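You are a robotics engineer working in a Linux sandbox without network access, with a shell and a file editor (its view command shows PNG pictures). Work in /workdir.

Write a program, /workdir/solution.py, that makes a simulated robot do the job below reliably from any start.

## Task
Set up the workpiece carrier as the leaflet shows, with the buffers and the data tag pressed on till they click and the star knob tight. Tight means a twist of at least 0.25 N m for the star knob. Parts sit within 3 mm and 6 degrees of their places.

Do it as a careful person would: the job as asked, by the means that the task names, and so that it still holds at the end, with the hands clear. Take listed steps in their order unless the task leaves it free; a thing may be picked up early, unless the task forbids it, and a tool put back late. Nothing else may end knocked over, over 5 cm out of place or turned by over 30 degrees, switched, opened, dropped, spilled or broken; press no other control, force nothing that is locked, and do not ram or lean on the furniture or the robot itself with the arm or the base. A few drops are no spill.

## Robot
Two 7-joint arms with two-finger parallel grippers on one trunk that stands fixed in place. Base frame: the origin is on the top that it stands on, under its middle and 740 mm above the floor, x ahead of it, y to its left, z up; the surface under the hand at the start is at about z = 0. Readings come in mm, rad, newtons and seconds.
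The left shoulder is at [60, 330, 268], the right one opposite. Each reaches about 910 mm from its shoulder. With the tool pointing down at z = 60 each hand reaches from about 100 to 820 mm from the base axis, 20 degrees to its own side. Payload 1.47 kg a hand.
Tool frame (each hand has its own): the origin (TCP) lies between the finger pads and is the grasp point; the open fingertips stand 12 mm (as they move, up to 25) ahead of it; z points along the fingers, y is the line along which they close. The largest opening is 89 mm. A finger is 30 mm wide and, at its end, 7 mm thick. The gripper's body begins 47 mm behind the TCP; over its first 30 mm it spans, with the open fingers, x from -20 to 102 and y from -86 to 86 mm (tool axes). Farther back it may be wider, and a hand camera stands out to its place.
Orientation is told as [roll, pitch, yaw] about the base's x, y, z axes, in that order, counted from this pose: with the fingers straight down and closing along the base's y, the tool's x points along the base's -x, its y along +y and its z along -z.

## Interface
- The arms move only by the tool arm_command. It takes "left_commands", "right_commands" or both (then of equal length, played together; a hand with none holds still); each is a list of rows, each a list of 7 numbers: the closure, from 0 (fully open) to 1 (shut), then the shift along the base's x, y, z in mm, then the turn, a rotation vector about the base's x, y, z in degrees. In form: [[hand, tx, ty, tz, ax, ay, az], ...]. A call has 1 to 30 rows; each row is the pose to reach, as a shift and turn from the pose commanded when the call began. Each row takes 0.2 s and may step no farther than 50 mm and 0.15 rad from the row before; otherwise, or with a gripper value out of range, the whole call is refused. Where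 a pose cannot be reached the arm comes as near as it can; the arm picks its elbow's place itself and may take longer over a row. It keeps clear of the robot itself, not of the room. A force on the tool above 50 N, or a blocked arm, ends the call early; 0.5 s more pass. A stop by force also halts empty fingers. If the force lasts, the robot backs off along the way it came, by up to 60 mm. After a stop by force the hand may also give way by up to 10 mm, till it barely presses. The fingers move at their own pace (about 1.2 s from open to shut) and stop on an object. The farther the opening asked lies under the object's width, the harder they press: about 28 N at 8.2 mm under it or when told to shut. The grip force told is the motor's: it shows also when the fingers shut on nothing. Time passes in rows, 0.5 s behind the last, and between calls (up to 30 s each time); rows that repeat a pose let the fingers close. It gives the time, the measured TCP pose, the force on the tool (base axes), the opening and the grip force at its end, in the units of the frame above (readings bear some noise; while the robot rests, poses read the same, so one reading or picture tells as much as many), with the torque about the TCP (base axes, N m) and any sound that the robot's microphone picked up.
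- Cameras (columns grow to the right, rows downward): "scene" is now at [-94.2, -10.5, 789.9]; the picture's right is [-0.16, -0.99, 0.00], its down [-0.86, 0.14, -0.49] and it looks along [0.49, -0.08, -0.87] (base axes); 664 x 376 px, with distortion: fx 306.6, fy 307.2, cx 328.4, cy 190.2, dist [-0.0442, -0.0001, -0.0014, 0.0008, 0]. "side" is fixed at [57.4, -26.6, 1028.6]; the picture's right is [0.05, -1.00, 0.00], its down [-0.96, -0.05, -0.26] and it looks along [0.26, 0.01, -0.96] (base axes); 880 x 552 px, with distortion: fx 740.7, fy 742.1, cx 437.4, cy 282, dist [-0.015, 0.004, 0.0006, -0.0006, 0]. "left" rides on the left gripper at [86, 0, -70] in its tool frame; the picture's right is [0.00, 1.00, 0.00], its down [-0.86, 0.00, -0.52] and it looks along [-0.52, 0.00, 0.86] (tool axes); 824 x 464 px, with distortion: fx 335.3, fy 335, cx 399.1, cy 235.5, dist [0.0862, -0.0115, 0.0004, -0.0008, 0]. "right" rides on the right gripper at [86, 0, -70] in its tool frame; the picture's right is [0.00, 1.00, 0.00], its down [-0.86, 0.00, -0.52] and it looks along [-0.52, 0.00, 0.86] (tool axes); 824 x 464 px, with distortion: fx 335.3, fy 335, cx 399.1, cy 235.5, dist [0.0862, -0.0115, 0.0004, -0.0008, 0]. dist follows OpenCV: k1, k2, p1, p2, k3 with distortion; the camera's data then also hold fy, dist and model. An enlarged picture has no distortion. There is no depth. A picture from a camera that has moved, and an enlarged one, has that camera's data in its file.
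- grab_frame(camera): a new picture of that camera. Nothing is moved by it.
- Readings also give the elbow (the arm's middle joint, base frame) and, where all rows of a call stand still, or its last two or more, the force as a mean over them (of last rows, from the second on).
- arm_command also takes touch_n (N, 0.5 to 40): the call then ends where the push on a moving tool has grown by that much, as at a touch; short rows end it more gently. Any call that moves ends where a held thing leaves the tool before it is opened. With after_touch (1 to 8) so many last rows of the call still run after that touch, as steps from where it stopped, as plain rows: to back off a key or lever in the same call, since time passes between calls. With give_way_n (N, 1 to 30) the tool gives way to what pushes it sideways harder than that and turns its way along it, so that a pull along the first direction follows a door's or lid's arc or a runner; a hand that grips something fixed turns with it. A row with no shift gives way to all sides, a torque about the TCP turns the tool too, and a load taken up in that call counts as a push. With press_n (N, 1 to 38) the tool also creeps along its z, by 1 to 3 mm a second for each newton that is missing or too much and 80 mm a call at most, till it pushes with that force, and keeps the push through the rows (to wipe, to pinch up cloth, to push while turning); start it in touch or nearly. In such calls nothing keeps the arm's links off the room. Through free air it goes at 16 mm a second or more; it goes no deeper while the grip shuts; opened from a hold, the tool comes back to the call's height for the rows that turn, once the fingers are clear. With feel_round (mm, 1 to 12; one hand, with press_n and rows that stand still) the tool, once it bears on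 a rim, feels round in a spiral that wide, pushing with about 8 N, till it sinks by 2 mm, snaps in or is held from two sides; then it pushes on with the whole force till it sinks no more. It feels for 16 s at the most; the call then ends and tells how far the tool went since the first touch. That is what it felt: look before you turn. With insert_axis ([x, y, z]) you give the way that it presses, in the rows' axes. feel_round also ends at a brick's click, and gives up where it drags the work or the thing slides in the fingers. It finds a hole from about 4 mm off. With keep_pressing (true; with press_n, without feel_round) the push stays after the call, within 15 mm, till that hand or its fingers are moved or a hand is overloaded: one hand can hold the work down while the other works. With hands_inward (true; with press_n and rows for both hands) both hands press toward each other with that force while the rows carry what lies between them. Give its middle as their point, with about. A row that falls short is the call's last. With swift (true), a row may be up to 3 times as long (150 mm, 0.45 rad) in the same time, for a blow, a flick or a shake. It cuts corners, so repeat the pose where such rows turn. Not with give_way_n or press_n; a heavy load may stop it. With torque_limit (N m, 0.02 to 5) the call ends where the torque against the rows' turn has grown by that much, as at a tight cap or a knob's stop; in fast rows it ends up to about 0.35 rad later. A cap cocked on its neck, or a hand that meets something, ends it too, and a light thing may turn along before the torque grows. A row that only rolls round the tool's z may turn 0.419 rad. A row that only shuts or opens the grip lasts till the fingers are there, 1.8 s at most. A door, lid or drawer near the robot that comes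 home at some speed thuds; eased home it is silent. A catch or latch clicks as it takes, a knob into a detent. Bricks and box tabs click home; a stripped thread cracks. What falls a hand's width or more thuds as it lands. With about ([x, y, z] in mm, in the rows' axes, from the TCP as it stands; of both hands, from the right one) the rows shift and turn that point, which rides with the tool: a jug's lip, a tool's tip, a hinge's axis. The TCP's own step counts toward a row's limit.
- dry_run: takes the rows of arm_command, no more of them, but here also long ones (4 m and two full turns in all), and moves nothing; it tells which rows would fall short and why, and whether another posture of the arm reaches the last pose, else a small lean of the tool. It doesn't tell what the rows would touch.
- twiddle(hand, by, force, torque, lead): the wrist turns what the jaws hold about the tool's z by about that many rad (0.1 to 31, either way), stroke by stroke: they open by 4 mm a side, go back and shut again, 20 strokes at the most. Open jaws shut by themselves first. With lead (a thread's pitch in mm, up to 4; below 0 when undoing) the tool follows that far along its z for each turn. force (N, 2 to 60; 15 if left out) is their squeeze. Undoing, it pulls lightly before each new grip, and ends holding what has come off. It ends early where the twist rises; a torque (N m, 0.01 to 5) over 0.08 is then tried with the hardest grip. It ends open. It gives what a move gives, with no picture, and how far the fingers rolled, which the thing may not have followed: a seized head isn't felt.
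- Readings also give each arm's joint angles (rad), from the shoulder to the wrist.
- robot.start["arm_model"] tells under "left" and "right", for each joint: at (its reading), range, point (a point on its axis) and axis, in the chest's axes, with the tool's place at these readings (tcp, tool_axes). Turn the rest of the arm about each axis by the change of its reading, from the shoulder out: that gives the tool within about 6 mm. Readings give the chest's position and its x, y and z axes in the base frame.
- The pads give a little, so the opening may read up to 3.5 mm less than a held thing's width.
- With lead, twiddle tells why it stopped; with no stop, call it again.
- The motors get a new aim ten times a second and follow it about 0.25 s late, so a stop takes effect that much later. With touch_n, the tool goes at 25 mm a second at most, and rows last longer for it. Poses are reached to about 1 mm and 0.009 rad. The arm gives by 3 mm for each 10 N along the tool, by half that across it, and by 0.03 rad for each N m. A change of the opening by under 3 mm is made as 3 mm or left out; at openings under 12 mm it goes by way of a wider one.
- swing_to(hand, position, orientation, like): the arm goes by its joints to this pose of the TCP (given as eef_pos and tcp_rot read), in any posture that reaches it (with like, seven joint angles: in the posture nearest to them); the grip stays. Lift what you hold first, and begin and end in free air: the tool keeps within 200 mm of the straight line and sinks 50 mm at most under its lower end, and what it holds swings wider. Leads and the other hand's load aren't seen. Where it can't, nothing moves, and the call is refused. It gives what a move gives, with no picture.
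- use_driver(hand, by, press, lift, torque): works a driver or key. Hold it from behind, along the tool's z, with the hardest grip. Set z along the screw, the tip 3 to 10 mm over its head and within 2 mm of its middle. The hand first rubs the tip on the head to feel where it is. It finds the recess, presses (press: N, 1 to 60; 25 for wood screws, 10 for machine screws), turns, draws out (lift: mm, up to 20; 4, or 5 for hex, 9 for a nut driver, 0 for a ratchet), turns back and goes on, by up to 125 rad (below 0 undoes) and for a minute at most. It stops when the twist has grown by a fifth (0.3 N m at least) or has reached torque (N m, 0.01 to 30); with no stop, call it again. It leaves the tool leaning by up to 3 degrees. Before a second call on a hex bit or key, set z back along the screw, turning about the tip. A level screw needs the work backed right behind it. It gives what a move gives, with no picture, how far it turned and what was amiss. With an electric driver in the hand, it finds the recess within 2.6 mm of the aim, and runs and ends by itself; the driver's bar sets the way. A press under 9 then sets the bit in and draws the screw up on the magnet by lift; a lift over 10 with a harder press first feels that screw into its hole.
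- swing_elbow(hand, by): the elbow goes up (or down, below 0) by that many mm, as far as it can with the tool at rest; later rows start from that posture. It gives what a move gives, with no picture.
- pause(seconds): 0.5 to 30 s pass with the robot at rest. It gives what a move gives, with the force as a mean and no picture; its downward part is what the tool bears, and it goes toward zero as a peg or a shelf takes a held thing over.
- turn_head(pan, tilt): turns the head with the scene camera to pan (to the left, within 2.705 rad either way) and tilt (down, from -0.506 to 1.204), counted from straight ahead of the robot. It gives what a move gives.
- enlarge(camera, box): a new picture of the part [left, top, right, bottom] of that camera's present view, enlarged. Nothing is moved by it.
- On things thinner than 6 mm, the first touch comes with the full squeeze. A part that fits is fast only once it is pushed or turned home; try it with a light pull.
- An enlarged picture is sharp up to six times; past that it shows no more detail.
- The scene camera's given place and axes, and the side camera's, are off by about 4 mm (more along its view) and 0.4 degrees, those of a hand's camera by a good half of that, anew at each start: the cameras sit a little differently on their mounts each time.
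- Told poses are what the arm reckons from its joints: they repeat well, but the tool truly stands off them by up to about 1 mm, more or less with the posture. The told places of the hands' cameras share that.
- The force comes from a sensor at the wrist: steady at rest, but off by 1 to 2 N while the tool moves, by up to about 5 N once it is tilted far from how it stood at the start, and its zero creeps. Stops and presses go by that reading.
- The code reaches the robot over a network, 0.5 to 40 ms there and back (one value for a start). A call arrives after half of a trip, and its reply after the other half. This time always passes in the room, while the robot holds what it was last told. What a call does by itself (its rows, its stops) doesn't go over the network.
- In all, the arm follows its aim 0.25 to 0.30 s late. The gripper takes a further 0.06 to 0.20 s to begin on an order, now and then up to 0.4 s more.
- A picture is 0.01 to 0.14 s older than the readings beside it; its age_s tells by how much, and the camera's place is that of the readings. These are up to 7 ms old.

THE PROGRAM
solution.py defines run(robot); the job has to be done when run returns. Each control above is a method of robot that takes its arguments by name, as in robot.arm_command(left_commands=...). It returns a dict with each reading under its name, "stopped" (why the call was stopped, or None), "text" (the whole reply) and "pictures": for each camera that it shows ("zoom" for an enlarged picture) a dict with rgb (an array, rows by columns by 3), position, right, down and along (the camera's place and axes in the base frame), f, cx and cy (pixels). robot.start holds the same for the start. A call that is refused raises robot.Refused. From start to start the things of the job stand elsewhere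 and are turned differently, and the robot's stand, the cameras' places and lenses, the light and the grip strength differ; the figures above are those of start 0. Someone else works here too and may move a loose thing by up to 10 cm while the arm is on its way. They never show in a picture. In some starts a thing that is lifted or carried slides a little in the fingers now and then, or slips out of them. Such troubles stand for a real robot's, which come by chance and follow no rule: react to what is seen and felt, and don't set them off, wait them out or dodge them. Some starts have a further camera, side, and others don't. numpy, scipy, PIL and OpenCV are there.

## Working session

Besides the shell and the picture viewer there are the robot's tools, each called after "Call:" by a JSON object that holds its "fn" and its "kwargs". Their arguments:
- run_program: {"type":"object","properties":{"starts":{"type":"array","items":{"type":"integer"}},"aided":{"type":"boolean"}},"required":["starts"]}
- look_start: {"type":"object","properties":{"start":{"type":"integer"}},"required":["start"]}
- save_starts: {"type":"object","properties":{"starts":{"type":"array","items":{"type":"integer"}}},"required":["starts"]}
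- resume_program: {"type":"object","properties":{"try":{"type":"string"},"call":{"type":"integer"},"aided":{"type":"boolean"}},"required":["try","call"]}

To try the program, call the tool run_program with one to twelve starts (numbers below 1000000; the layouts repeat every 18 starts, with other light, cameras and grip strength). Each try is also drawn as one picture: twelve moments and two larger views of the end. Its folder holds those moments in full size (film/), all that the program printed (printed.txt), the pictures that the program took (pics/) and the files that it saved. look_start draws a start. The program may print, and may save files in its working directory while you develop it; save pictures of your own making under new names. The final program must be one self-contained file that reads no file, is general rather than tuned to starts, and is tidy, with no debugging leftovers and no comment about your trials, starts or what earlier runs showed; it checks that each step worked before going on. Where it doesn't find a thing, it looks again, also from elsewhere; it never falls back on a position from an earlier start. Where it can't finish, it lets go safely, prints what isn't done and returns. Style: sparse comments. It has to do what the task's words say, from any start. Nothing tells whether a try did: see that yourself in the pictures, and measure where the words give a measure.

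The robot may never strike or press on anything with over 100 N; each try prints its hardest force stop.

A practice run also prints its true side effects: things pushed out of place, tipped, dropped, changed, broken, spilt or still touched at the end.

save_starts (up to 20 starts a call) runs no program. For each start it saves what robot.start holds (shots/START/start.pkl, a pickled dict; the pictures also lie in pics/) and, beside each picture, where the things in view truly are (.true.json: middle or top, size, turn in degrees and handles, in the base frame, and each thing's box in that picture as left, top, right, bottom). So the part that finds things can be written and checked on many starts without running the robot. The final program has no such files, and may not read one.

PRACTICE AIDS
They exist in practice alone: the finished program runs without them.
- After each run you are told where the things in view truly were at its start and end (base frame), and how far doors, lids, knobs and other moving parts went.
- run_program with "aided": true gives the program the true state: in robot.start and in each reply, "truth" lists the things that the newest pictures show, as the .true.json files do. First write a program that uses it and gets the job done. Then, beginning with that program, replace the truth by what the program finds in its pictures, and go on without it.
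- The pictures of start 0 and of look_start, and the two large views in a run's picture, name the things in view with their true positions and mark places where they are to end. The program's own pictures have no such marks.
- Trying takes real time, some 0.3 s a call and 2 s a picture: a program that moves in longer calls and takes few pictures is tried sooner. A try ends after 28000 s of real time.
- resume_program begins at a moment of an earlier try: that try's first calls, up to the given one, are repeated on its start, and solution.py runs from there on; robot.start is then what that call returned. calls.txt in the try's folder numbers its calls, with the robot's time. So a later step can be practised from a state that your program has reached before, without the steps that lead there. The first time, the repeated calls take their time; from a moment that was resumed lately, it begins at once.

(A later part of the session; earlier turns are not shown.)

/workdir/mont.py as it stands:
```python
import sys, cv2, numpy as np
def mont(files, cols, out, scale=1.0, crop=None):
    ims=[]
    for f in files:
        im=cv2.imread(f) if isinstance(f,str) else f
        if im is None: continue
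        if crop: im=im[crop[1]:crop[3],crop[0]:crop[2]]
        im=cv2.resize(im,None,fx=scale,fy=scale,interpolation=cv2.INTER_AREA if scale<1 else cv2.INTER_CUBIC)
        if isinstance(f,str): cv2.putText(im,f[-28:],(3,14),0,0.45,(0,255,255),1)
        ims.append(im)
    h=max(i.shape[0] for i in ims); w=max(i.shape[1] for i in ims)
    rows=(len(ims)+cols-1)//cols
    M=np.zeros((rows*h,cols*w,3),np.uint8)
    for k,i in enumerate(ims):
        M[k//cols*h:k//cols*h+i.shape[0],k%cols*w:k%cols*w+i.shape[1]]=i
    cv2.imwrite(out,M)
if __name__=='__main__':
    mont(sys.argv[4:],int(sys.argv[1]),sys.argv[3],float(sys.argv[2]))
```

View /workdir/v/a.png

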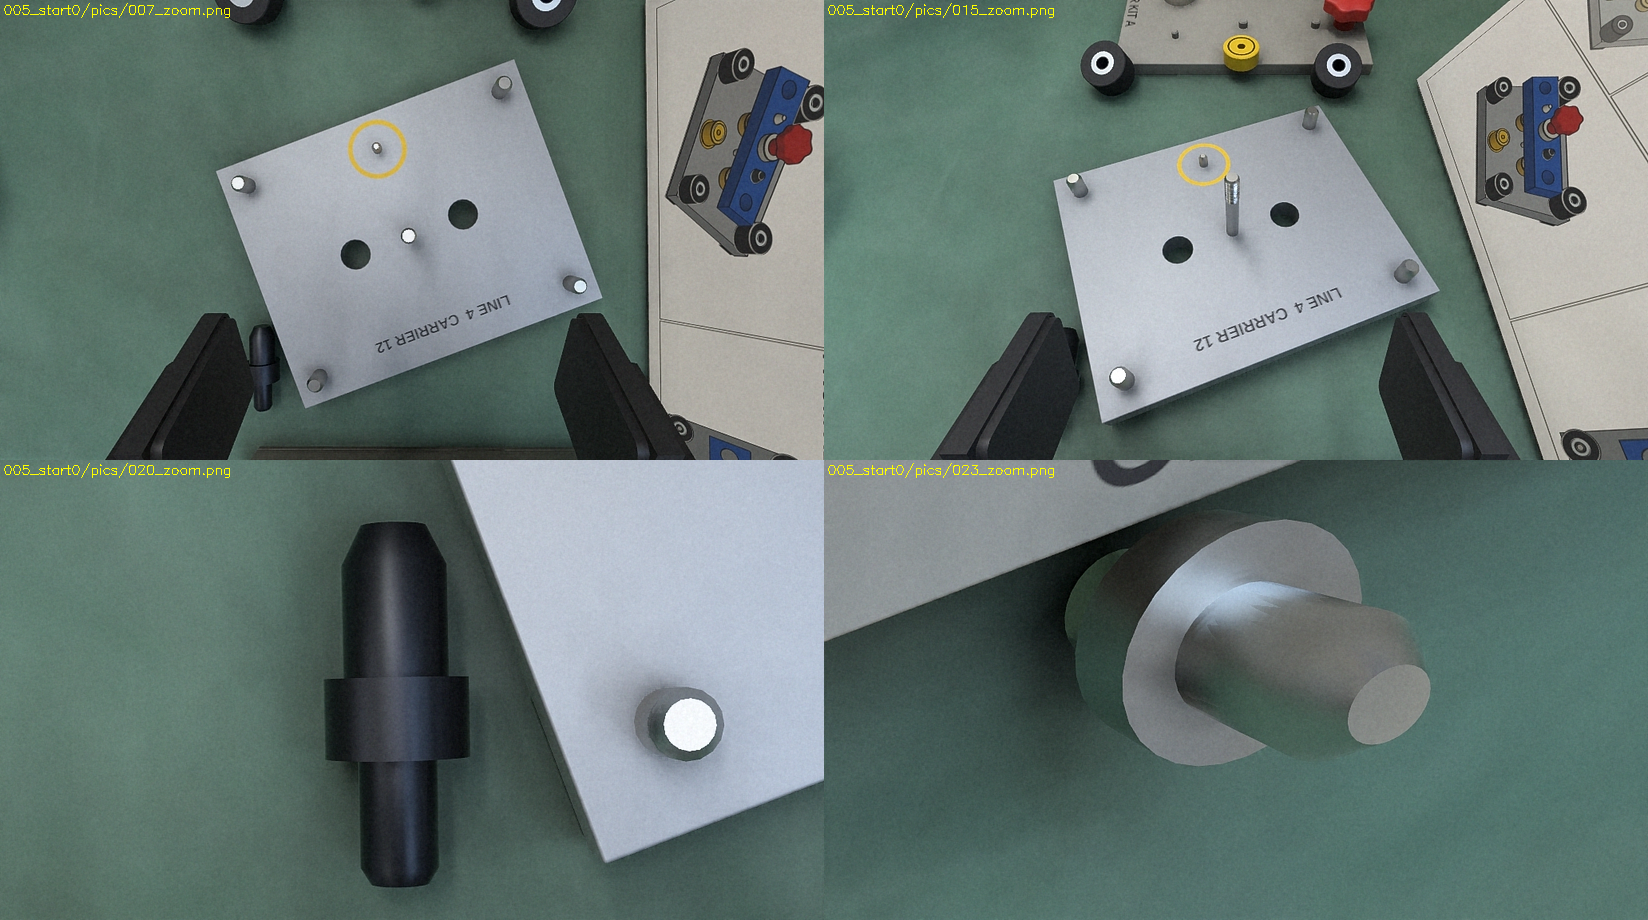

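```bash
cd /workdir
cat > src/a_geometry.py <<'E'
"""Sets up the workpiece carrier: buffers, tag, bushes, pins, nest plate, washer, star knob.

Lengths are in mm. A pose is a 4 x 4 matrix. A thing's frame has its origin in the middle of
its foot and its z along the way that is up once it is fitted.
"""
import functools
import itertools
import warnings

import cv2
import numpy as np
from scipy import ndimage
from scipy.optimize import least_squares
from scipy.spatial.transform import Rotation


# ---------------------------------------------------------------- geometry

UP = np.array([0.0, 0.0, 1.0])
DOWN = np.diag([-1.0, 1.0, -1.0])


def unit(v):
    v = np.asarray(v, float)
    return v / (np.linalg.norm(v, axis=-1, keepdims=True) + 1e-12)


def norm(v):
    return np.linalg.norm(v, axis=-1)


def wrap(angle):
    return (angle + np.pi) % (2 * np.pi) - np.pi


def angle_between(a, b):
    return np.degrees(np.arccos(np.clip(unit(a) @ unit(b), -1, 1)))


def rot(v):
    return cv2.Rodrigues(np.asarray(v, float))[0]


def rotvec(R):
    return Rotation.from_matrix(R).as_rotvec()


def turn_z(degrees):
    return rot([0, 0, np.radians(degrees)])


def turn_y(degrees):
    return rot([0, np.radians(degrees), 0])


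def turn_onto(a, b):
    """The shortest rotation that takes direction a to direction b."""
    axis = np.cross(unit(a), unit(b))
    if norm(axis) < 1e-9:
        axis = np.cross(a, [0.6, 0.64, 0.48])
    return rot(unit(axis) * np.radians(angle_between(a, b)))


def pose(p=(0, 0, 0), R=np.eye(3)):
    T = np.eye(4)
    T[:3, :3], T[:3, 3] = R, p
    return T


def inverse(T):
    return pose(-T[:3, :3].T @ T[:3, 3], T[:3, :3].T)


def apply(T, points):
    return np.asarray(points, float) @ T[:3, :3].T + T[:3, 3]


def shifted(T, by):
    return pose(T[:3, 3] + by, T[:3, :3])


def heading(T):
    return np.degrees(np.arctan2(T[1, 0], T[0, 0]))


def tool(yaw, lean=0.0):
    """Fingers down, the wrist leaning toward the bearing yaw, the camera on the upper side."""
    return turn_z(yaw) @ turn_y(lean) @ DOWN


def circle(count):
    t = (np.arange(count) + 0.5) * 2 * np.pi / count
    return np.c_[np.cos(t), np.sin(t), np.zeros(count)]


def box(centre, size):
    return pose(centre), np.array(size, float) / 2, False


def cylinder(x, y, radius, low, high):
    return pose([x, y, (low + high) / 2]), np.array([radius, radius, (high - low) / 2]), True


def distance(points, solid):
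    """Signed distance from points to a box or a cylinder."""
    T, half, is_round = solid
    q = np.abs((points - T[:3, 3]) @ T[:3, :3])
    a, b, c = q[..., 0] - half[0], q[..., 1] - half[1], q[..., 2] - half[2]
    if is_round:
        a, b = np.hypot(q[..., 0], q[..., 1]) - half[0], -1e3
    outside = np.maximum(a, 0) ** 2 + np.maximum(b, 0) ** 2 + np.maximum(c, 0) ** 2
    return np.sqrt(outside) + np.minimum(np.maximum(np.maximum(a, b), c), 0)


def box_surface(low, high, spacing):
    axes = [np.linspace(a, b, int(np.ceil((b - a) / spacing)) + 1) for a, b in zip(low, high)]
    grid = np.stack(np.meshgrid(*axes), -1).reshape(-1, 3)
    return grid[(np.isclose(grid, low) | np.isclose(grid, high)).any(1)]

E
cat > src/b_things.py <<'E'

# ---------------------------------------------------------------- the kit

# Outlines of the round parts as (radius, height), from the foot up.
PROFILES = {
    'buffer': [(19, 0), (19, 20)],
    'tag': [(14, 0), (15, 1), (15, 12), (14, 13)],
    'bush': [(7.3, 0), (8.8, 2.5), (8.8, 13), (14, 13), (14, 23)],
    'thin pin': [(4.3, 0), (5.8, 3), (5.8, 18), (11, 18), (11, 30), (5.8, 30), (5.8, 47.5), (2.9, 54)],
    'thick pin': [(4.3, 0), (5.8, 3), (5.8, 18), (11, 18), (11, 30), (7.8, 30), (7.8, 47.5), (4.9, 54)],
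    'washer': [(16, 0), (16, 8)],
    'knob': [(10, 0), (10, 14), (19, 14), (19, 28)],
}
PLATE_TOP = 16.0
STUDS = [(86, 66), (-86, 66), (-86, -66), (86, -66)]
TAG_PEG = (0, -55)
BUSH_HOLES = [(-35, 0), (35, 0)]
PEGS_A = [(x, y) for x in (-45, 45) for y in (15, 80)] + [(-60, -45), (0, -60), (60, -60)]

SOLIDS = {
    'carrier': [box((0, 0, PLATE_TOP / 2), (200, 160, PLATE_TOP)), cylinder(0, 0, 4, 0, 77),
                cylinder(*TAG_PEG, 2.5, 0, 25)] + [cylinder(x, y, 5, 0, 31) for x, y in STUDS],
    'board A': [box((0, 0, 6), (190, 220, 12))] + [cylinder(x, y, 4, 0, 18) for x, y in PEGS_A],
    'board B': [box((0, 0, 11.5), (200, 220, 23))] + [box((x, 65, 15), (8, 64, 30)) for x in (-50, 50)],
    'nest': [box((0, 0, 8), (180, 48, 16))],
    'leaflet': [(pose((0, 48, 132), rot([np.radians(-20), 0, 0])), np.array([210, 2, 141.0]), False),
                (pose((0, 144, 132), rot([np.radians(20), 0, 0])), np.array([210, 2, 141.0]), False)],
}
for _kind, _profile in PROFILES.items():
    SOLIDS[_kind] = [cylinder(0, 0, max(r0, r1), z0, z1)
                     for (r0, z0), (r1, z1) in zip(_profile, _profile[1:]) if z1 > z0]

ROBOT_SOLIDS = [cylinder(0, 0, 62, 0, 130), cylinder(-20, 0, 40, 0, 800)]
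for _y in (-330, 330):
    ROBOT_SOLIDS += [cylinder(60, _y, 64, 0, 12), cylinder(60, _y, 50, 0, 190), cylinder(60, _y, 75, 190, 330)]


def height(kind):
    return max(T[2, 3] + half[2] for T, half, _ in SOLIDS[kind])


class Thing:
    def __init__(self, kind, T, score=0.0):
        self.kind, self.T, self.score = kind, T, score
        self.fitted = False

    @property
    def axis(self):
        return self.T[:3, 2]

    @property
    def centre(self):
        return apply(self.T, [0, 0, height(self.kind) / 2])

    @property
    def tilt(self):
        return angle_between(self.axis, UP)

    def solids(self):
        return [(self.T @ T, half, is_round) for T, half, is_round in SOLIDS[self.kind]]

E
cat > src/c_motion.py <<'E'

# ---------------------------------------------------------------- arms

OPEN = 88.9
LENS = np.array([86.0, 0.0, -70.0])


class Trouble(Exception):
    """A step did not work; the job may still go on after a fresh look."""


def fingertip(gap):
    """How far the fingertips stand ahead of the TCP."""
    return np.sqrt(55 ** 2 - (35.5 - (OPEN - gap) / 2) ** 2) - 29.7


@functools.lru_cache(None)
def gripper_cloud(gap):
    """Points on the gripper in the tool frame, and the extra room that each of them needs."""
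    tip, inner = fingertip(gap), gap / 2
    pieces = []
    for out, back, front, width, spacing, room in ((7.5, 20, 0, 15.5, 4, 0), (11, 38, 20, 16, 6, 0.5),
                                                   (22, 52, 38, 16, 8, 1.5), (42, 100, 52, 16, 12, 3)):
        piece = box_surface((-width, inner, tip - back), (width, inner + out, tip - front), spacing)
        pieces += [(piece, room), (piece * [1, -1, 1], room)]
    pieces += [(box_surface((-38, -52, -150), (38, 52, -75), 15), 5),
               (box_surface((66, -16, -115), (103, 16, -48), 10), 4),
               (box_surface((-48, -48, -290), (48, 48, -150), 24), 10)]
    return (np.vstack([p for p, _ in pieces]),
            np.concatenate([np.full(len(p), room) for p, room in pieces]))


@functools.lru_cache(None)
def part_cloud(kind):
    if kind == 'nest':
        return box_surface((-90, -24, 0), (90, 24, 16), 8)
    return np.vstack([circle(24) * r + UP * z for r, z in PROFILES[kind]])


def cloud_clearance(points, room, solids):
    least = (points[:, 2] - room).min()
    middle, reach = (points.max(0) + points.min(0)) / 2, (points.max(0) - points.min(0)) / 2
    for solid in solids:
        T, half, _ = solid
        if (np.abs(T[:3, 3] - middle) - reach - np.abs(T[:3, :3]) @ half).max() < least + 10:
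            least = min(least, (distance(points, solid) - room).min())
    return least


def clearance(T, gap, solids):
    """The least distance from the gripper at pose T to the table and the solids."""
    points, room = gripper_cloud(round(gap))
    return cloud_clearance(apply(T, points), room, solids)


def swing_and_spin(R):
    swing = turn_onto(-UP, R[:, 2])
    return rotvec(swing), np.radians(heading(swing.T @ R @ DOWN))


class Chain:
    """Kinematics of one arm."""

    def __init__(self, model, chest):
        self.zero, self.range = np.array(model['at']), np.array(model['range'])
        self.points, self.axes = np.array(model['point']) + chest, unit(model['axis'])
        self.tool = pose(np.array(model['tcp']) + chest,
                         Rotation.from_matrix(np.array(model['tool_axes']).T).as_matrix())

    def forward(self, q):
        R, t, points, axes = np.eye(3), np.zeros(3), [], []
        for point, axis, angle in zip(self.points, self.axes, q - self.zero):
            points.append(R @ point + t)
            axes.append(R @ axis)
            R = R @ rot(axis * angle)
            t = points[-1] - R @ point
        return pose(t, R) @ self.tool, np.array(points), np.array(axes)

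    def bearing(self, T):
        wrist = T[:3, 3] - 200 * T[:3, 2] - self.points[0]
        return np.arctan2(wrist[1], wrist[0])

    def solve(self, T):
        """Joint angles that reach T with the elbow up, or None."""
        sense, bearing = self.axes[0, 2], self.bearing(T)
        roll = wrap(swing_and_spin(T[:3, :3])[1] - np.pi - bearing)
        q = np.array([sense * bearing, -0.1, 0, 2.4, 0, 0.9, -sense * roll])
        weight = np.array([1, 1, 0.3, 1, 1, 1, 1])
        for _ in range(40):
            now, points, axes = self.forward(q)
            error = np.r_[(T[:3, 3] - now[:3, 3]) / 300, rotvec(T[:3, :3] @ now[:3, :3].T)]
            if np.abs(error).max() < 1e-3:
                q[6] = wrap(q[6])
                inside = (q > self.range[:, 0] + 0.03) & (q < self.range[:, 1] - 0.03)
                return q if inside[:6].all() else None
            J = np.vstack([np.cross(axes, now[:3, 3] - points).T / 300, axes.T]) * weight
            step = weight * (J.T @ np.linalg.solve(J @ J.T + 1e-3 * np.eye(6), error))
            q += step * min(1, 0.4 / np.abs(step).max())
        return None


class Hand:
    def __init__(self, cell, name):
        self.cell, self.name = cell, name
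        self.side = 1 if name == 'left' else -1
        start = cell.robot.start
        self.chain = Chain(start['arm_model'][name], np.array(start['chest position']))
        self.opening = OPEN
        self.held = None
        self.grip = None
        self.mount = np.eye(4)

    def reading(self, what):
        return np.array(self.cell.reply[f'{self.name}_{what}'], float)

    @property
    def T(self):
        R = Rotation.from_euler('xyz', self.reading('tcp_rot')).as_matrix()
        return pose(self.reading('eef_pos'), R @ DOWN)

    @property
    def gap(self):
        return float(self.reading('finger_gap'))

    def rows(self, poses):
        now, rows, last = self.T, [], np.zeros(3)
        for T in poses:
            v = rotvec(T[:3, :3] @ now[:3, :3].T)
            last = min((v, v - 2 * np.pi * unit(v)), key=lambda option: norm(option - last))
            rows.append([1 - self.opening / OPEN, *map(float, T[:3, 3] - now[:3, 3]), *map(float, np.degrees(last))])
        return rows

    def command(self, rows, **options):
        reply = self.cell.call('arm_command', **{self.name + '_commands': rows}, **options)
        return reply['stopped']

    def line(self, start, end, spin=None, step=40.0):
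        """Poses along a straight line; spin is the turn about the tool's axis, the short way if None."""
        (swing0, spin0), (swing1, spin1) = swing_and_spin(start[:3, :3]), swing_and_spin(end[:3, :3])
        spin = wrap(spin1 - spin0) if spin is None else spin
        shift = end[:3, 3] - start[:3, 3]
        count = int(max(norm(shift) / step, (norm(swing1 - swing0) + abs(spin)) / 0.135)) + 1
        return [pose(start[:3, 3] + t * shift,
                     rot(swing0 + t * (swing1 - swing0)) @ rot(UP * (spin0 + t * spin)) @ DOWN)
                for t in np.arange(1, count + 1) / count]

    def follow(self, poses):
        for first in range(0, len(poses), 21):
            stopped = self.command(self.rows(poses[first:first + 21]))
            if stopped:
                raise Trouble(f'{self.name} hand {stopped}')
        if norm(self.T[:3, 3] - poses[-1][:3, 3]) > 4 or norm(rotvec(self.T[:3, :3].T @ poses[-1][:3, :3])) > 0.04:
            raise Trouble(f'the {self.name} hand fell short')

    def move(self, T, step=40.0):
        self.follow(self.line(self.T, T, step=step))

    def set_opening(self, opening):
        self.opening = float(np.clip(opening, 0, OPEN))
        self.command(self.rows([self.T]))

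    def in_reach(self, poses):
        picked = poses[::-1][::int(np.ceil(len(poses) / 30))][::-1]
        try:
            reply = self.cell.robot.dry_run(**{self.name + '_commands': self.rows(picked)})
        except self.cell.robot.Refused:
            return False
        return 'fall short' not in reply['text']

    def effort(self, T):
        """How awkward it is to get to T; infinite where it is out of reach."""
        q = self.chain.solve(T)
        if q is None:
            return np.inf
        strain = max(abs(q[6]) - 2.6, 0) * 6 + max(q[3] - 2.95, 0) * 10 + max(0.9 - q[3], 0) * 3
        return strain + 0.3 * abs(q[6] - self.reading('joint angles')[6]) + norm(T[:3, 3] - self.T[:3, 3]) / 500

    def spin_to(self, T):
        """The turn about the tool's axis that leads to T without passing the last joint's stop."""
        q = self.chain.solve(T)
        spins = []
        for where, joint in ((self.T, self.reading('joint angles')[6]), (T, 0 if q is None else q[6])):
            guess = np.pi + self.chain.bearing(where) + self.side * joint
            spins.append(guess + wrap(swing_and_spin(where[:3, :3])[1] - guess))
        return spins[1] - spins[0]

    def room(self, T, solids):
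        least = clearance(T, max(self.gap, self.opening), solids)
        if self.held:
            least = min(least, cloud_clearance(apply(T @ self.grip, part_cloud(self.held.kind)), 0, solids))
        return least

    def route(self, goal, then=()):
        """A free path to the goal from which the poses in then can be reached too, or None."""
        start, solids = self.T, self.cell.solids()
        needed = min(12, self.room(start, solids) - 2, self.room(goal, solids) - 2)
        spins = [self.spin_to(goal)]
        if abs(spins[0]) > np.pi + 0.5:
            spins.append(wrap(spins[0]))
        tries = 0
        for level, inward in ((0, 0), (130, 0), (130, 0.5), (200, 0), (200, 0.5), (320, 0.5), (320, 1)):
            over = [pose([*(T[:2, 3] + inward * (np.array([320, 120 * self.side]) - T[:2, 3])),
                          max(T[2, 3], level)], T[:3, :3]) for T in (start, goal)]
            for spin in spins:
                legs = ((start, over[0], None), (over[0], over[1], spin), (over[1], goal, None))
                legs = [leg for leg in legs if leg[0] is over[0] or not np.allclose(leg[0], leg[1])]
                if any(self.room(T, solids) < needed for leg in legs for T in self.line(*leg, step=15)):
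                    continue
                path = [T for leg in legs for T in self.line(*leg)]
                onward = [T for a, b in zip([goal, *then], then) for T in self.line(a, b)]
                if self.in_reach(path + onward):
                    return path
                tries += 1
                if tries > 3:
                    return None
        return None

    def go(self, goal, then=()):
        path = self.route(goal, then)
        if path:
            self.follow(path)
        return bool(path)

    def swing(self, T):
        """Goes by the joints to a pose high above the table, into the elbow-up posture."""
        if self.T[2, 3] < 320:
            self.move(shifted(self.T, UP * (340 - self.T[2, 3])))
        with warnings.catch_warnings():
            warnings.simplefilter('ignore')
            angles = Rotation.from_matrix(T[:3, :3] @ DOWN).as_euler('xyz')
        try:
            self.cell.call('swing_to', hand=self.name, position=T[:3, 3].tolist(), orientation=angles.tolist(),
                           like=self.chain.solve(T).tolist())
        except self.cell.robot.Refused as refusal:
            raise Trouble(f'the {self.name} arm cannot swing: {refusal}')

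    def park(self):
        goal = pose([300, 470 * self.side, 340], tool(180 + 30 * self.side))
        if norm(self.T[:3, 3] - goal[:3, 3]) > 10 and not self.go(goal):
            self.swing(goal)

E
cat > src/x_collect.py <<'E'

import json, time
NAMES={'carrier plate':'carrier','buffer board':'board A','pin board':'board B','nest plate':'nest','leaflet':'leaflet','corner buffer':'buffer','data tag':'tag','brass bush':'bush','thin locating pin':'thin pin','thick locating pin':'thick pin','thick washer':'washer','star knob':'knob'}
class Cell:
    def __init__(s,robot):
        s.robot=robot; s.reply=robot.start; s.things=[]; s.truth={}
        s.left,s.right=Hand(s,'left'),Hand(s,'right'); s.log=[]; s.n=0; s.note(robot.start)
    def note(s,r):
        for t in r.get('truth') or []:
            if t['name'] in NAMES: s.truth[(t['name'],tuple(t['centre']))]=t
        s.things=[]
        for t in s.truth.values():
            k=NAMES[t['name']]; R=turn_z(t['yaw']) if k not in PROFILES else np.eye(3)
            T=pose(np.array(t['centre'])-UP*t['size'][2]/2,R)
            if k=='leaflet': T=T@pose([0,-96.5,0])
            s.things.append(Thing(k,T))
    def call(s,name,**k):
        s.reply=getattr(s.robot,name)(**k); return s.reply
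    def solids(s): return ROBOT_SOLIDS+[x for t in s.things for x in t.solids()]
    def shot(s,h,box,tag):
        r=s.robot.enlarge(camera=h.name,box=[int(b) for b in box]); s.note(r); p=r['pictures']['zoom']
        cv2.imwrite('d%02d.png'%s.n,p['rgb'][...,::-1])
        s.log.append(dict(n=s.n,hand=h.name,tag=tag,T=h.T.tolist(),gap=h.gap,cam={k:(v.tolist() if hasattr(v,'tolist') else v) for k,v in p.items() if k!='rgb'})); s.n+=1
CAM=pose(LENS,np.array([[0,1,0],[-0.856,0,-0.517],[-0.517,0,0.856]]).T)
def box_at(h,X,zoom):
    d=apply(inverse(h.T@CAM),X); x,y=d[:2]/d[2]; r2=x*x+y*y; g=1+0.0862*r2-0.0115*r2*r2
    w,hh=412/zoom,232/zoom
    u=np.clip(399+335.3*x*g,w,824-w); v=np.clip(235.5+335*y*g,hh,464-hh)
    return [u-w,v-hh,u+w,v+hh]
def view_pose(eye,X,yaw):
    d=turn_z(-yaw)@(X-eye)
    lean=np.clip(31-np.degrees(np.arctan2(d[0],-d[2]))-8,0,55)
    R=tool(yaw,lean); return pose(eye-R@LENS,R)
def look(cell,h,X,seen,high=260,out=140,yaws=(180,135,225)):
    opts=[]; solids=cell.solids()
    for az in range(0,360,30):
        if any(abs(wrap(np.radians(az-a)))<1.5 for a in seen): continue
        eye=np.array([*(X+turn_z(az)@[out,0,0])[:2],high])
        for yaw in yaws:
            T=view_pose(eye,X,yaw)
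            d=apply(inverse(T@CAM),X)
            if abs(d[1]/d[2])>0.45 or d[1]/d[2]>0.02 or clearance(T,OPEN,solids)<20: continue
            opts.append((h.effort(T),az,T))
    for c,az,T in sorted(opts,key=lambda o:o[0])[:5]:
        if c<1e9 and h.go(T): return az
    return None
def run(robot):
    cell=Cell(robot); t0=time.time()
    for h in (cell.left,cell.right):
        h.move(pose([min(h.T[0,3],400),h.T[1,3],380],h.T[:3,:3]))
    for h in (cell.left,cell.right):
        h.swing(pose([328,290*h.side,386],tool(180,10)))
    for h in (cell.left,cell.right): cell.shot(h,[100,0,700,338],'A')
    for h in (cell.left,cell.right):
        T=pose([272,130*h.side,386],tool(0,10))
        if not h.go(T): print('B swing'); h.swing(T)
        cell.shot(h,[100,0,700,338],'B'); h.park()
    for h in (cell.left,cell.right):
        X=[t for t in cell.things if t.kind=='carrier'][0].T[:3,3]+UP*16
        seen=[]
        for yaws in ((180,),(90*h.side,60*h.side)):
            az=look(cell,h,X,seen,270,80,yaws)
            if az is None: print('no carrier view'); continue
            seen.append(az); cell.shot(h,box_at(h,X,1.2),'carrier')
        parts=[t for t in cell.things if t.kind in PROFILES and (t.kind in('bush','thin pin','thick pin'))==(h.side<0)]
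        for t in sorted(parts,key=lambda t:abs(t.centre[1])):
            seen=[]
            for k in range(2):
                az=look(cell,h,t.centre,seen)
                if az is None: print('no view',t.kind,t.centre); continue
                seen.append(az); cell.shot(h,box_at(h,t.centre,3),[t.kind,t.centre.tolist()])
        h.park()
    json.dump(dict(log=cell.log,truth=list(cell.truth.values())),open('data.json','w'))
    print('real',time.time()-t0)
E
cat src/a_geometry.py src/b_things.py src/c_motion.py src/x_collect.py > solution.py; python3 -c "import solution"
```

```text
(no output)
```

Call:
{"fn": "run_program", "kwargs": {"starts": [11], "aided": true}}

```text
start 11: the program ran to its end; ended at 97 s after 99 calls; force stops 0; side effects: none; picture: runs/006_start11/film.png
truly, at the start (base frame, mm): carrier plate middle [223.0, -38.0, 39.0], turned 156.0 degrees; brass bush middle [329.0, -227.0, 22.0], turned -93.0 degrees; thin locating pin middle [197.0, -313.0, 27.0], turned 150.0 degrees; brass bush middle [255.0, -404.0, 12.0], turned 44.0 degrees; thick locating pin middle [173.0, -193.0, 11.0], turned -92.0 degrees; nest plate middle [396.0, -290.0, 38.0], turned -93.0 degrees; thick washer middle [396.0, 319.0, 14.0], turned 151.0 degrees; corner buffer middle [413.0, 240.0, 22.0], turned -178.0 degrees; corner buffer middle [243.0, 131.0, 22.0], turned -34.0 degrees; corner buffer middle [333.0, 322.0, 20.0], turned 42.0 degrees; corner buffer middle [304.0, 205.0, 22.0], turned -104.0 degrees; star knob middle [311.0, 40.0, 14.0], turned -98.0 degrees; data tag middle [259.0, 331.0, 15.0], turned -179.0 degrees; leaflet middle [568.0, -55.0, 133.0], turned -92.0 degrees; buffer board middle [320.0, 220.0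, 9.0], turned -90.0 degrees; blue t-shirt middle [521.0, 526.0, 46.0], its own corners (two of the hem, then the upper outer ends) [[423.0, 569.0, 2.0], [455.0, 551.0, 1.0], [424.0, 486.0, 31.0], [425.0, 501.0, 4.0]], the middle of its top edge [580.0, 505.0, 79.0], 13% lying open
truly, at the end (base frame, mm): carrier plate middle [223.0, -38.0, 39.0], turned 156.0 degrees; brass bush middle [329.0, -227.0, 22.0], turned -93.0 degrees; thin locating pin middle [197.0, -313.0, 27.0], turned 150.0 degrees; brass bush middle [255.0, -404.0, 12.0], turned 44.0 degrees; thick locating pin middle [173.0, -193.0, 11.0], turned -92.0 degrees; nest plate middle [396.0, -290.0, 38.0], turned -93.0 degrees; thick washer middle [396.0, 319.0, 14.0], turned 151.0 degrees; corner buffer middle [413.0, 240.0, 22.0], turned -178.0 degrees; corner buffer middle [243.0, 131.0, 22.0], turned -34.0 degrees; corner buffer middle [333.0, 322.0, 20.0], turned 42.0 degrees; corner buffer middle [304.0, 205.0, 22.0], turned -104.0 degrees; star knob middle [311.0, 40.0, 14.0], turned -98.0 degrees; data tag middle [259.0, 331.0, 15.0], turned -179.0 degrees; orange wiper middle [302.0, 507.0, 19.0], its own corners [[203.0, 486.0, 26.0], [215.0, 563.0, 1.0], [401.0, 606.0, 1.0], [273.0, 463.0, 10.0]], 28% lying open; blue t-shirt middle [521.0, 526.0, 46.0], its own corners (two of the hem, then the upper outer ends) [[423.0, 569.0, 2.0], [455.0, 551.0, 1.0], [424.0, 486.0, 31.0], [425.0, 501.0, 4.0]], the middle of its top edge [580.0, 505.0, 79.0], 13% lying open; pin board middle [331.0, -287.0, 15.0], turned -93.0 degrees
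no view thin pin [ 197. -313.   27.]
real 103.37343621253967
```

```bash
cd /workdir; d=$(ls -d runs/* | tail -1); ls $d | tr '\n' ' '
```

```text
calls.txt d00.png d01.png d02.png d03.png d04.png d05.png d06.png d07.png d08.png d09.png d10.png d11.png d12.png d13.png d14.png d15.png d16.png d17.png d18.png d19.png d20.png d21.png d22.png d23.png d24.png d25.png d26.png d27.png d28.png data.json film film.png pics printed.txt solution.py 
```

```bash
cd /workdir; d=runs/006_start11; python3 -c "
from mont import *
import glob
f=sorted(glob.glob('$d/d*.png'))
mont(f[:4],2,'v/a.png',1.0)
mont(f[6:20]+f[22:],7,'v/b.png',0.75,crop=(232,52,592,412))
"
```

```text
(no output)
```

View /workdir/v/a.png

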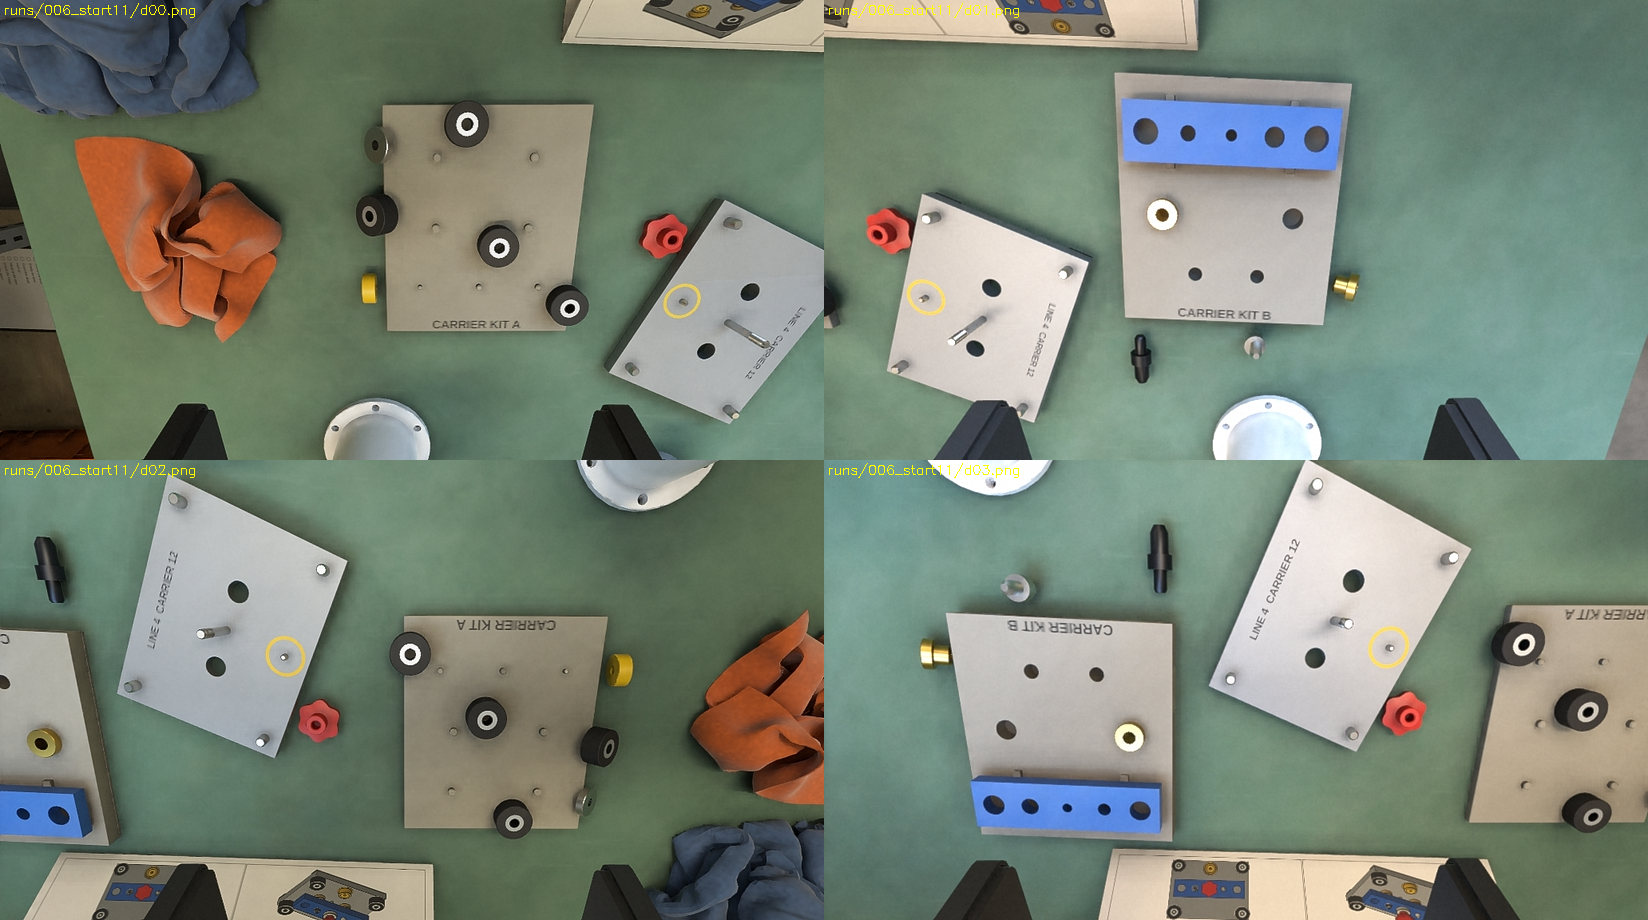

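View /workdir/v/b.png

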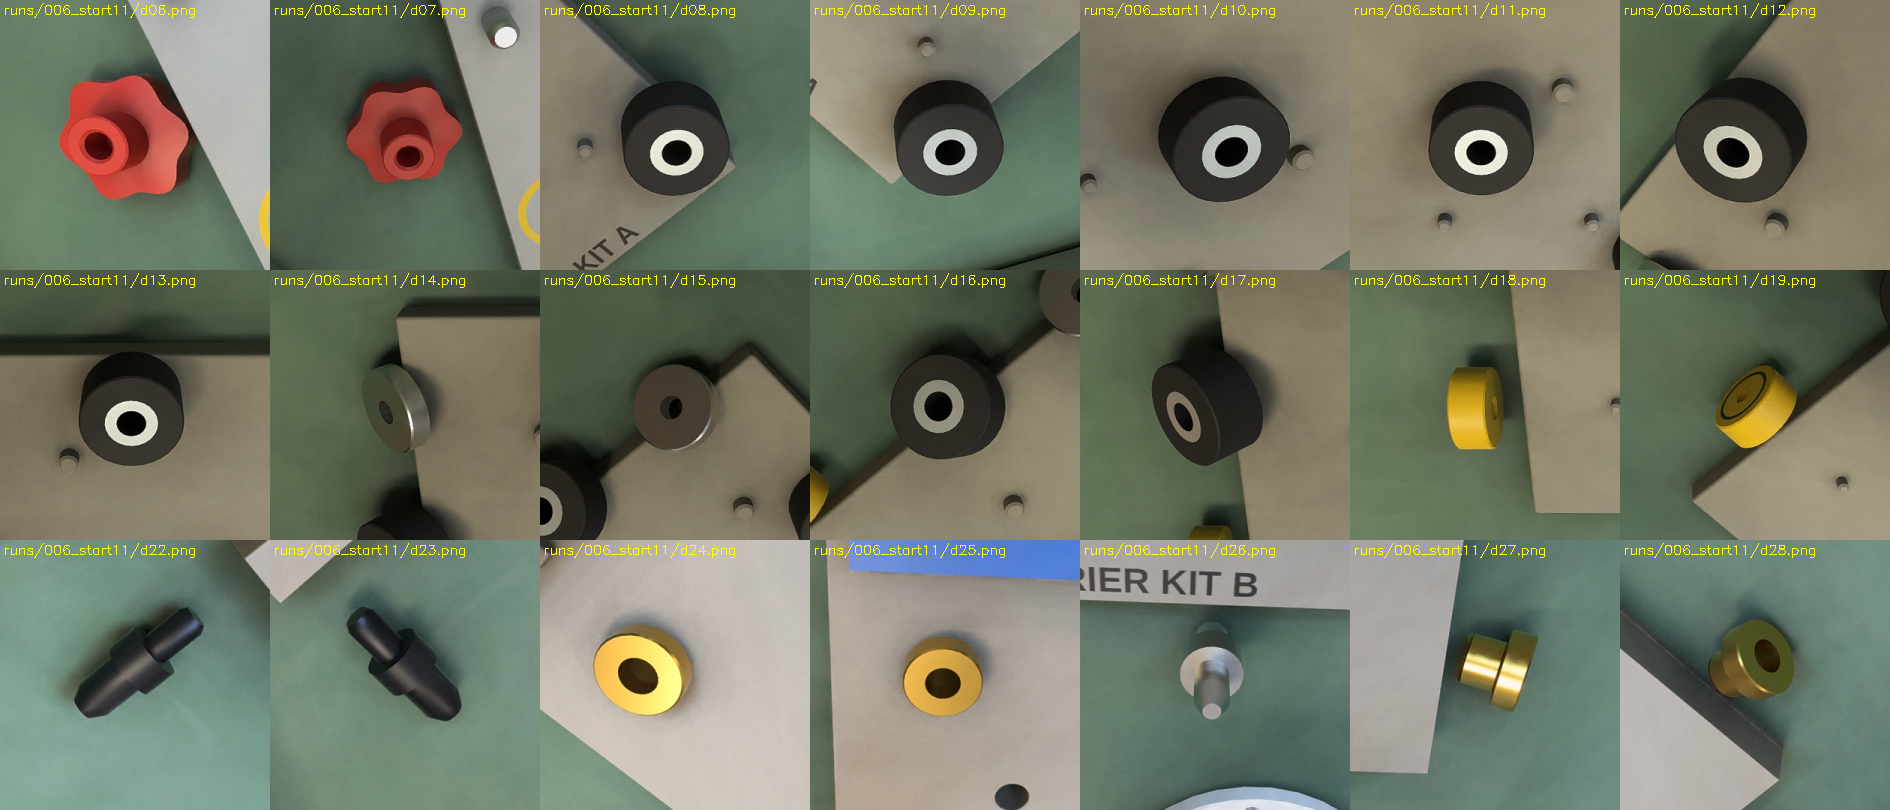

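```bash
cd /workdir; python3 - <<'E'
s=open('src/x_collect.py').read()
s=s.replace("T=pose([272,130*h.side,386],tool(0,10))","T=pose([255,135*h.side,390],tool(0,12))")
s=s.replace("yaws=(180,135,225)","yaws=(180,135,225,90,270)")
s=s.replace("""    for h in (cell.left,cell.right):
        X=[t for""","""    c=robot.start['pictures']['scene']; L=[t for t in cell.things if t.kind=='leaflet'][0]
    d=apply(L.T,[0,20,60])-c['position']; u=c['cx']+c['f']*(d@c['right'])/(d@c['along']); v=c['cy']+c['f']*(d@c['down'])/(d@c['along'])
    cv2.imwrite('leaf.png',robot.enlarge(camera='scene',box=[int(u-70),int(v-50),int(u+70),int(v+29)])['pictures']['zoom']['rgb'][...,::-1])
    for h in (cell.left,cell.right):
        X=[t for""")
open('src/x_collect.py','w').write(s)
E
cat src/a_geometry.py src/b_things.py src/c_motion.py src/x_collect.py > solution.py
```

```text
(no output)
```

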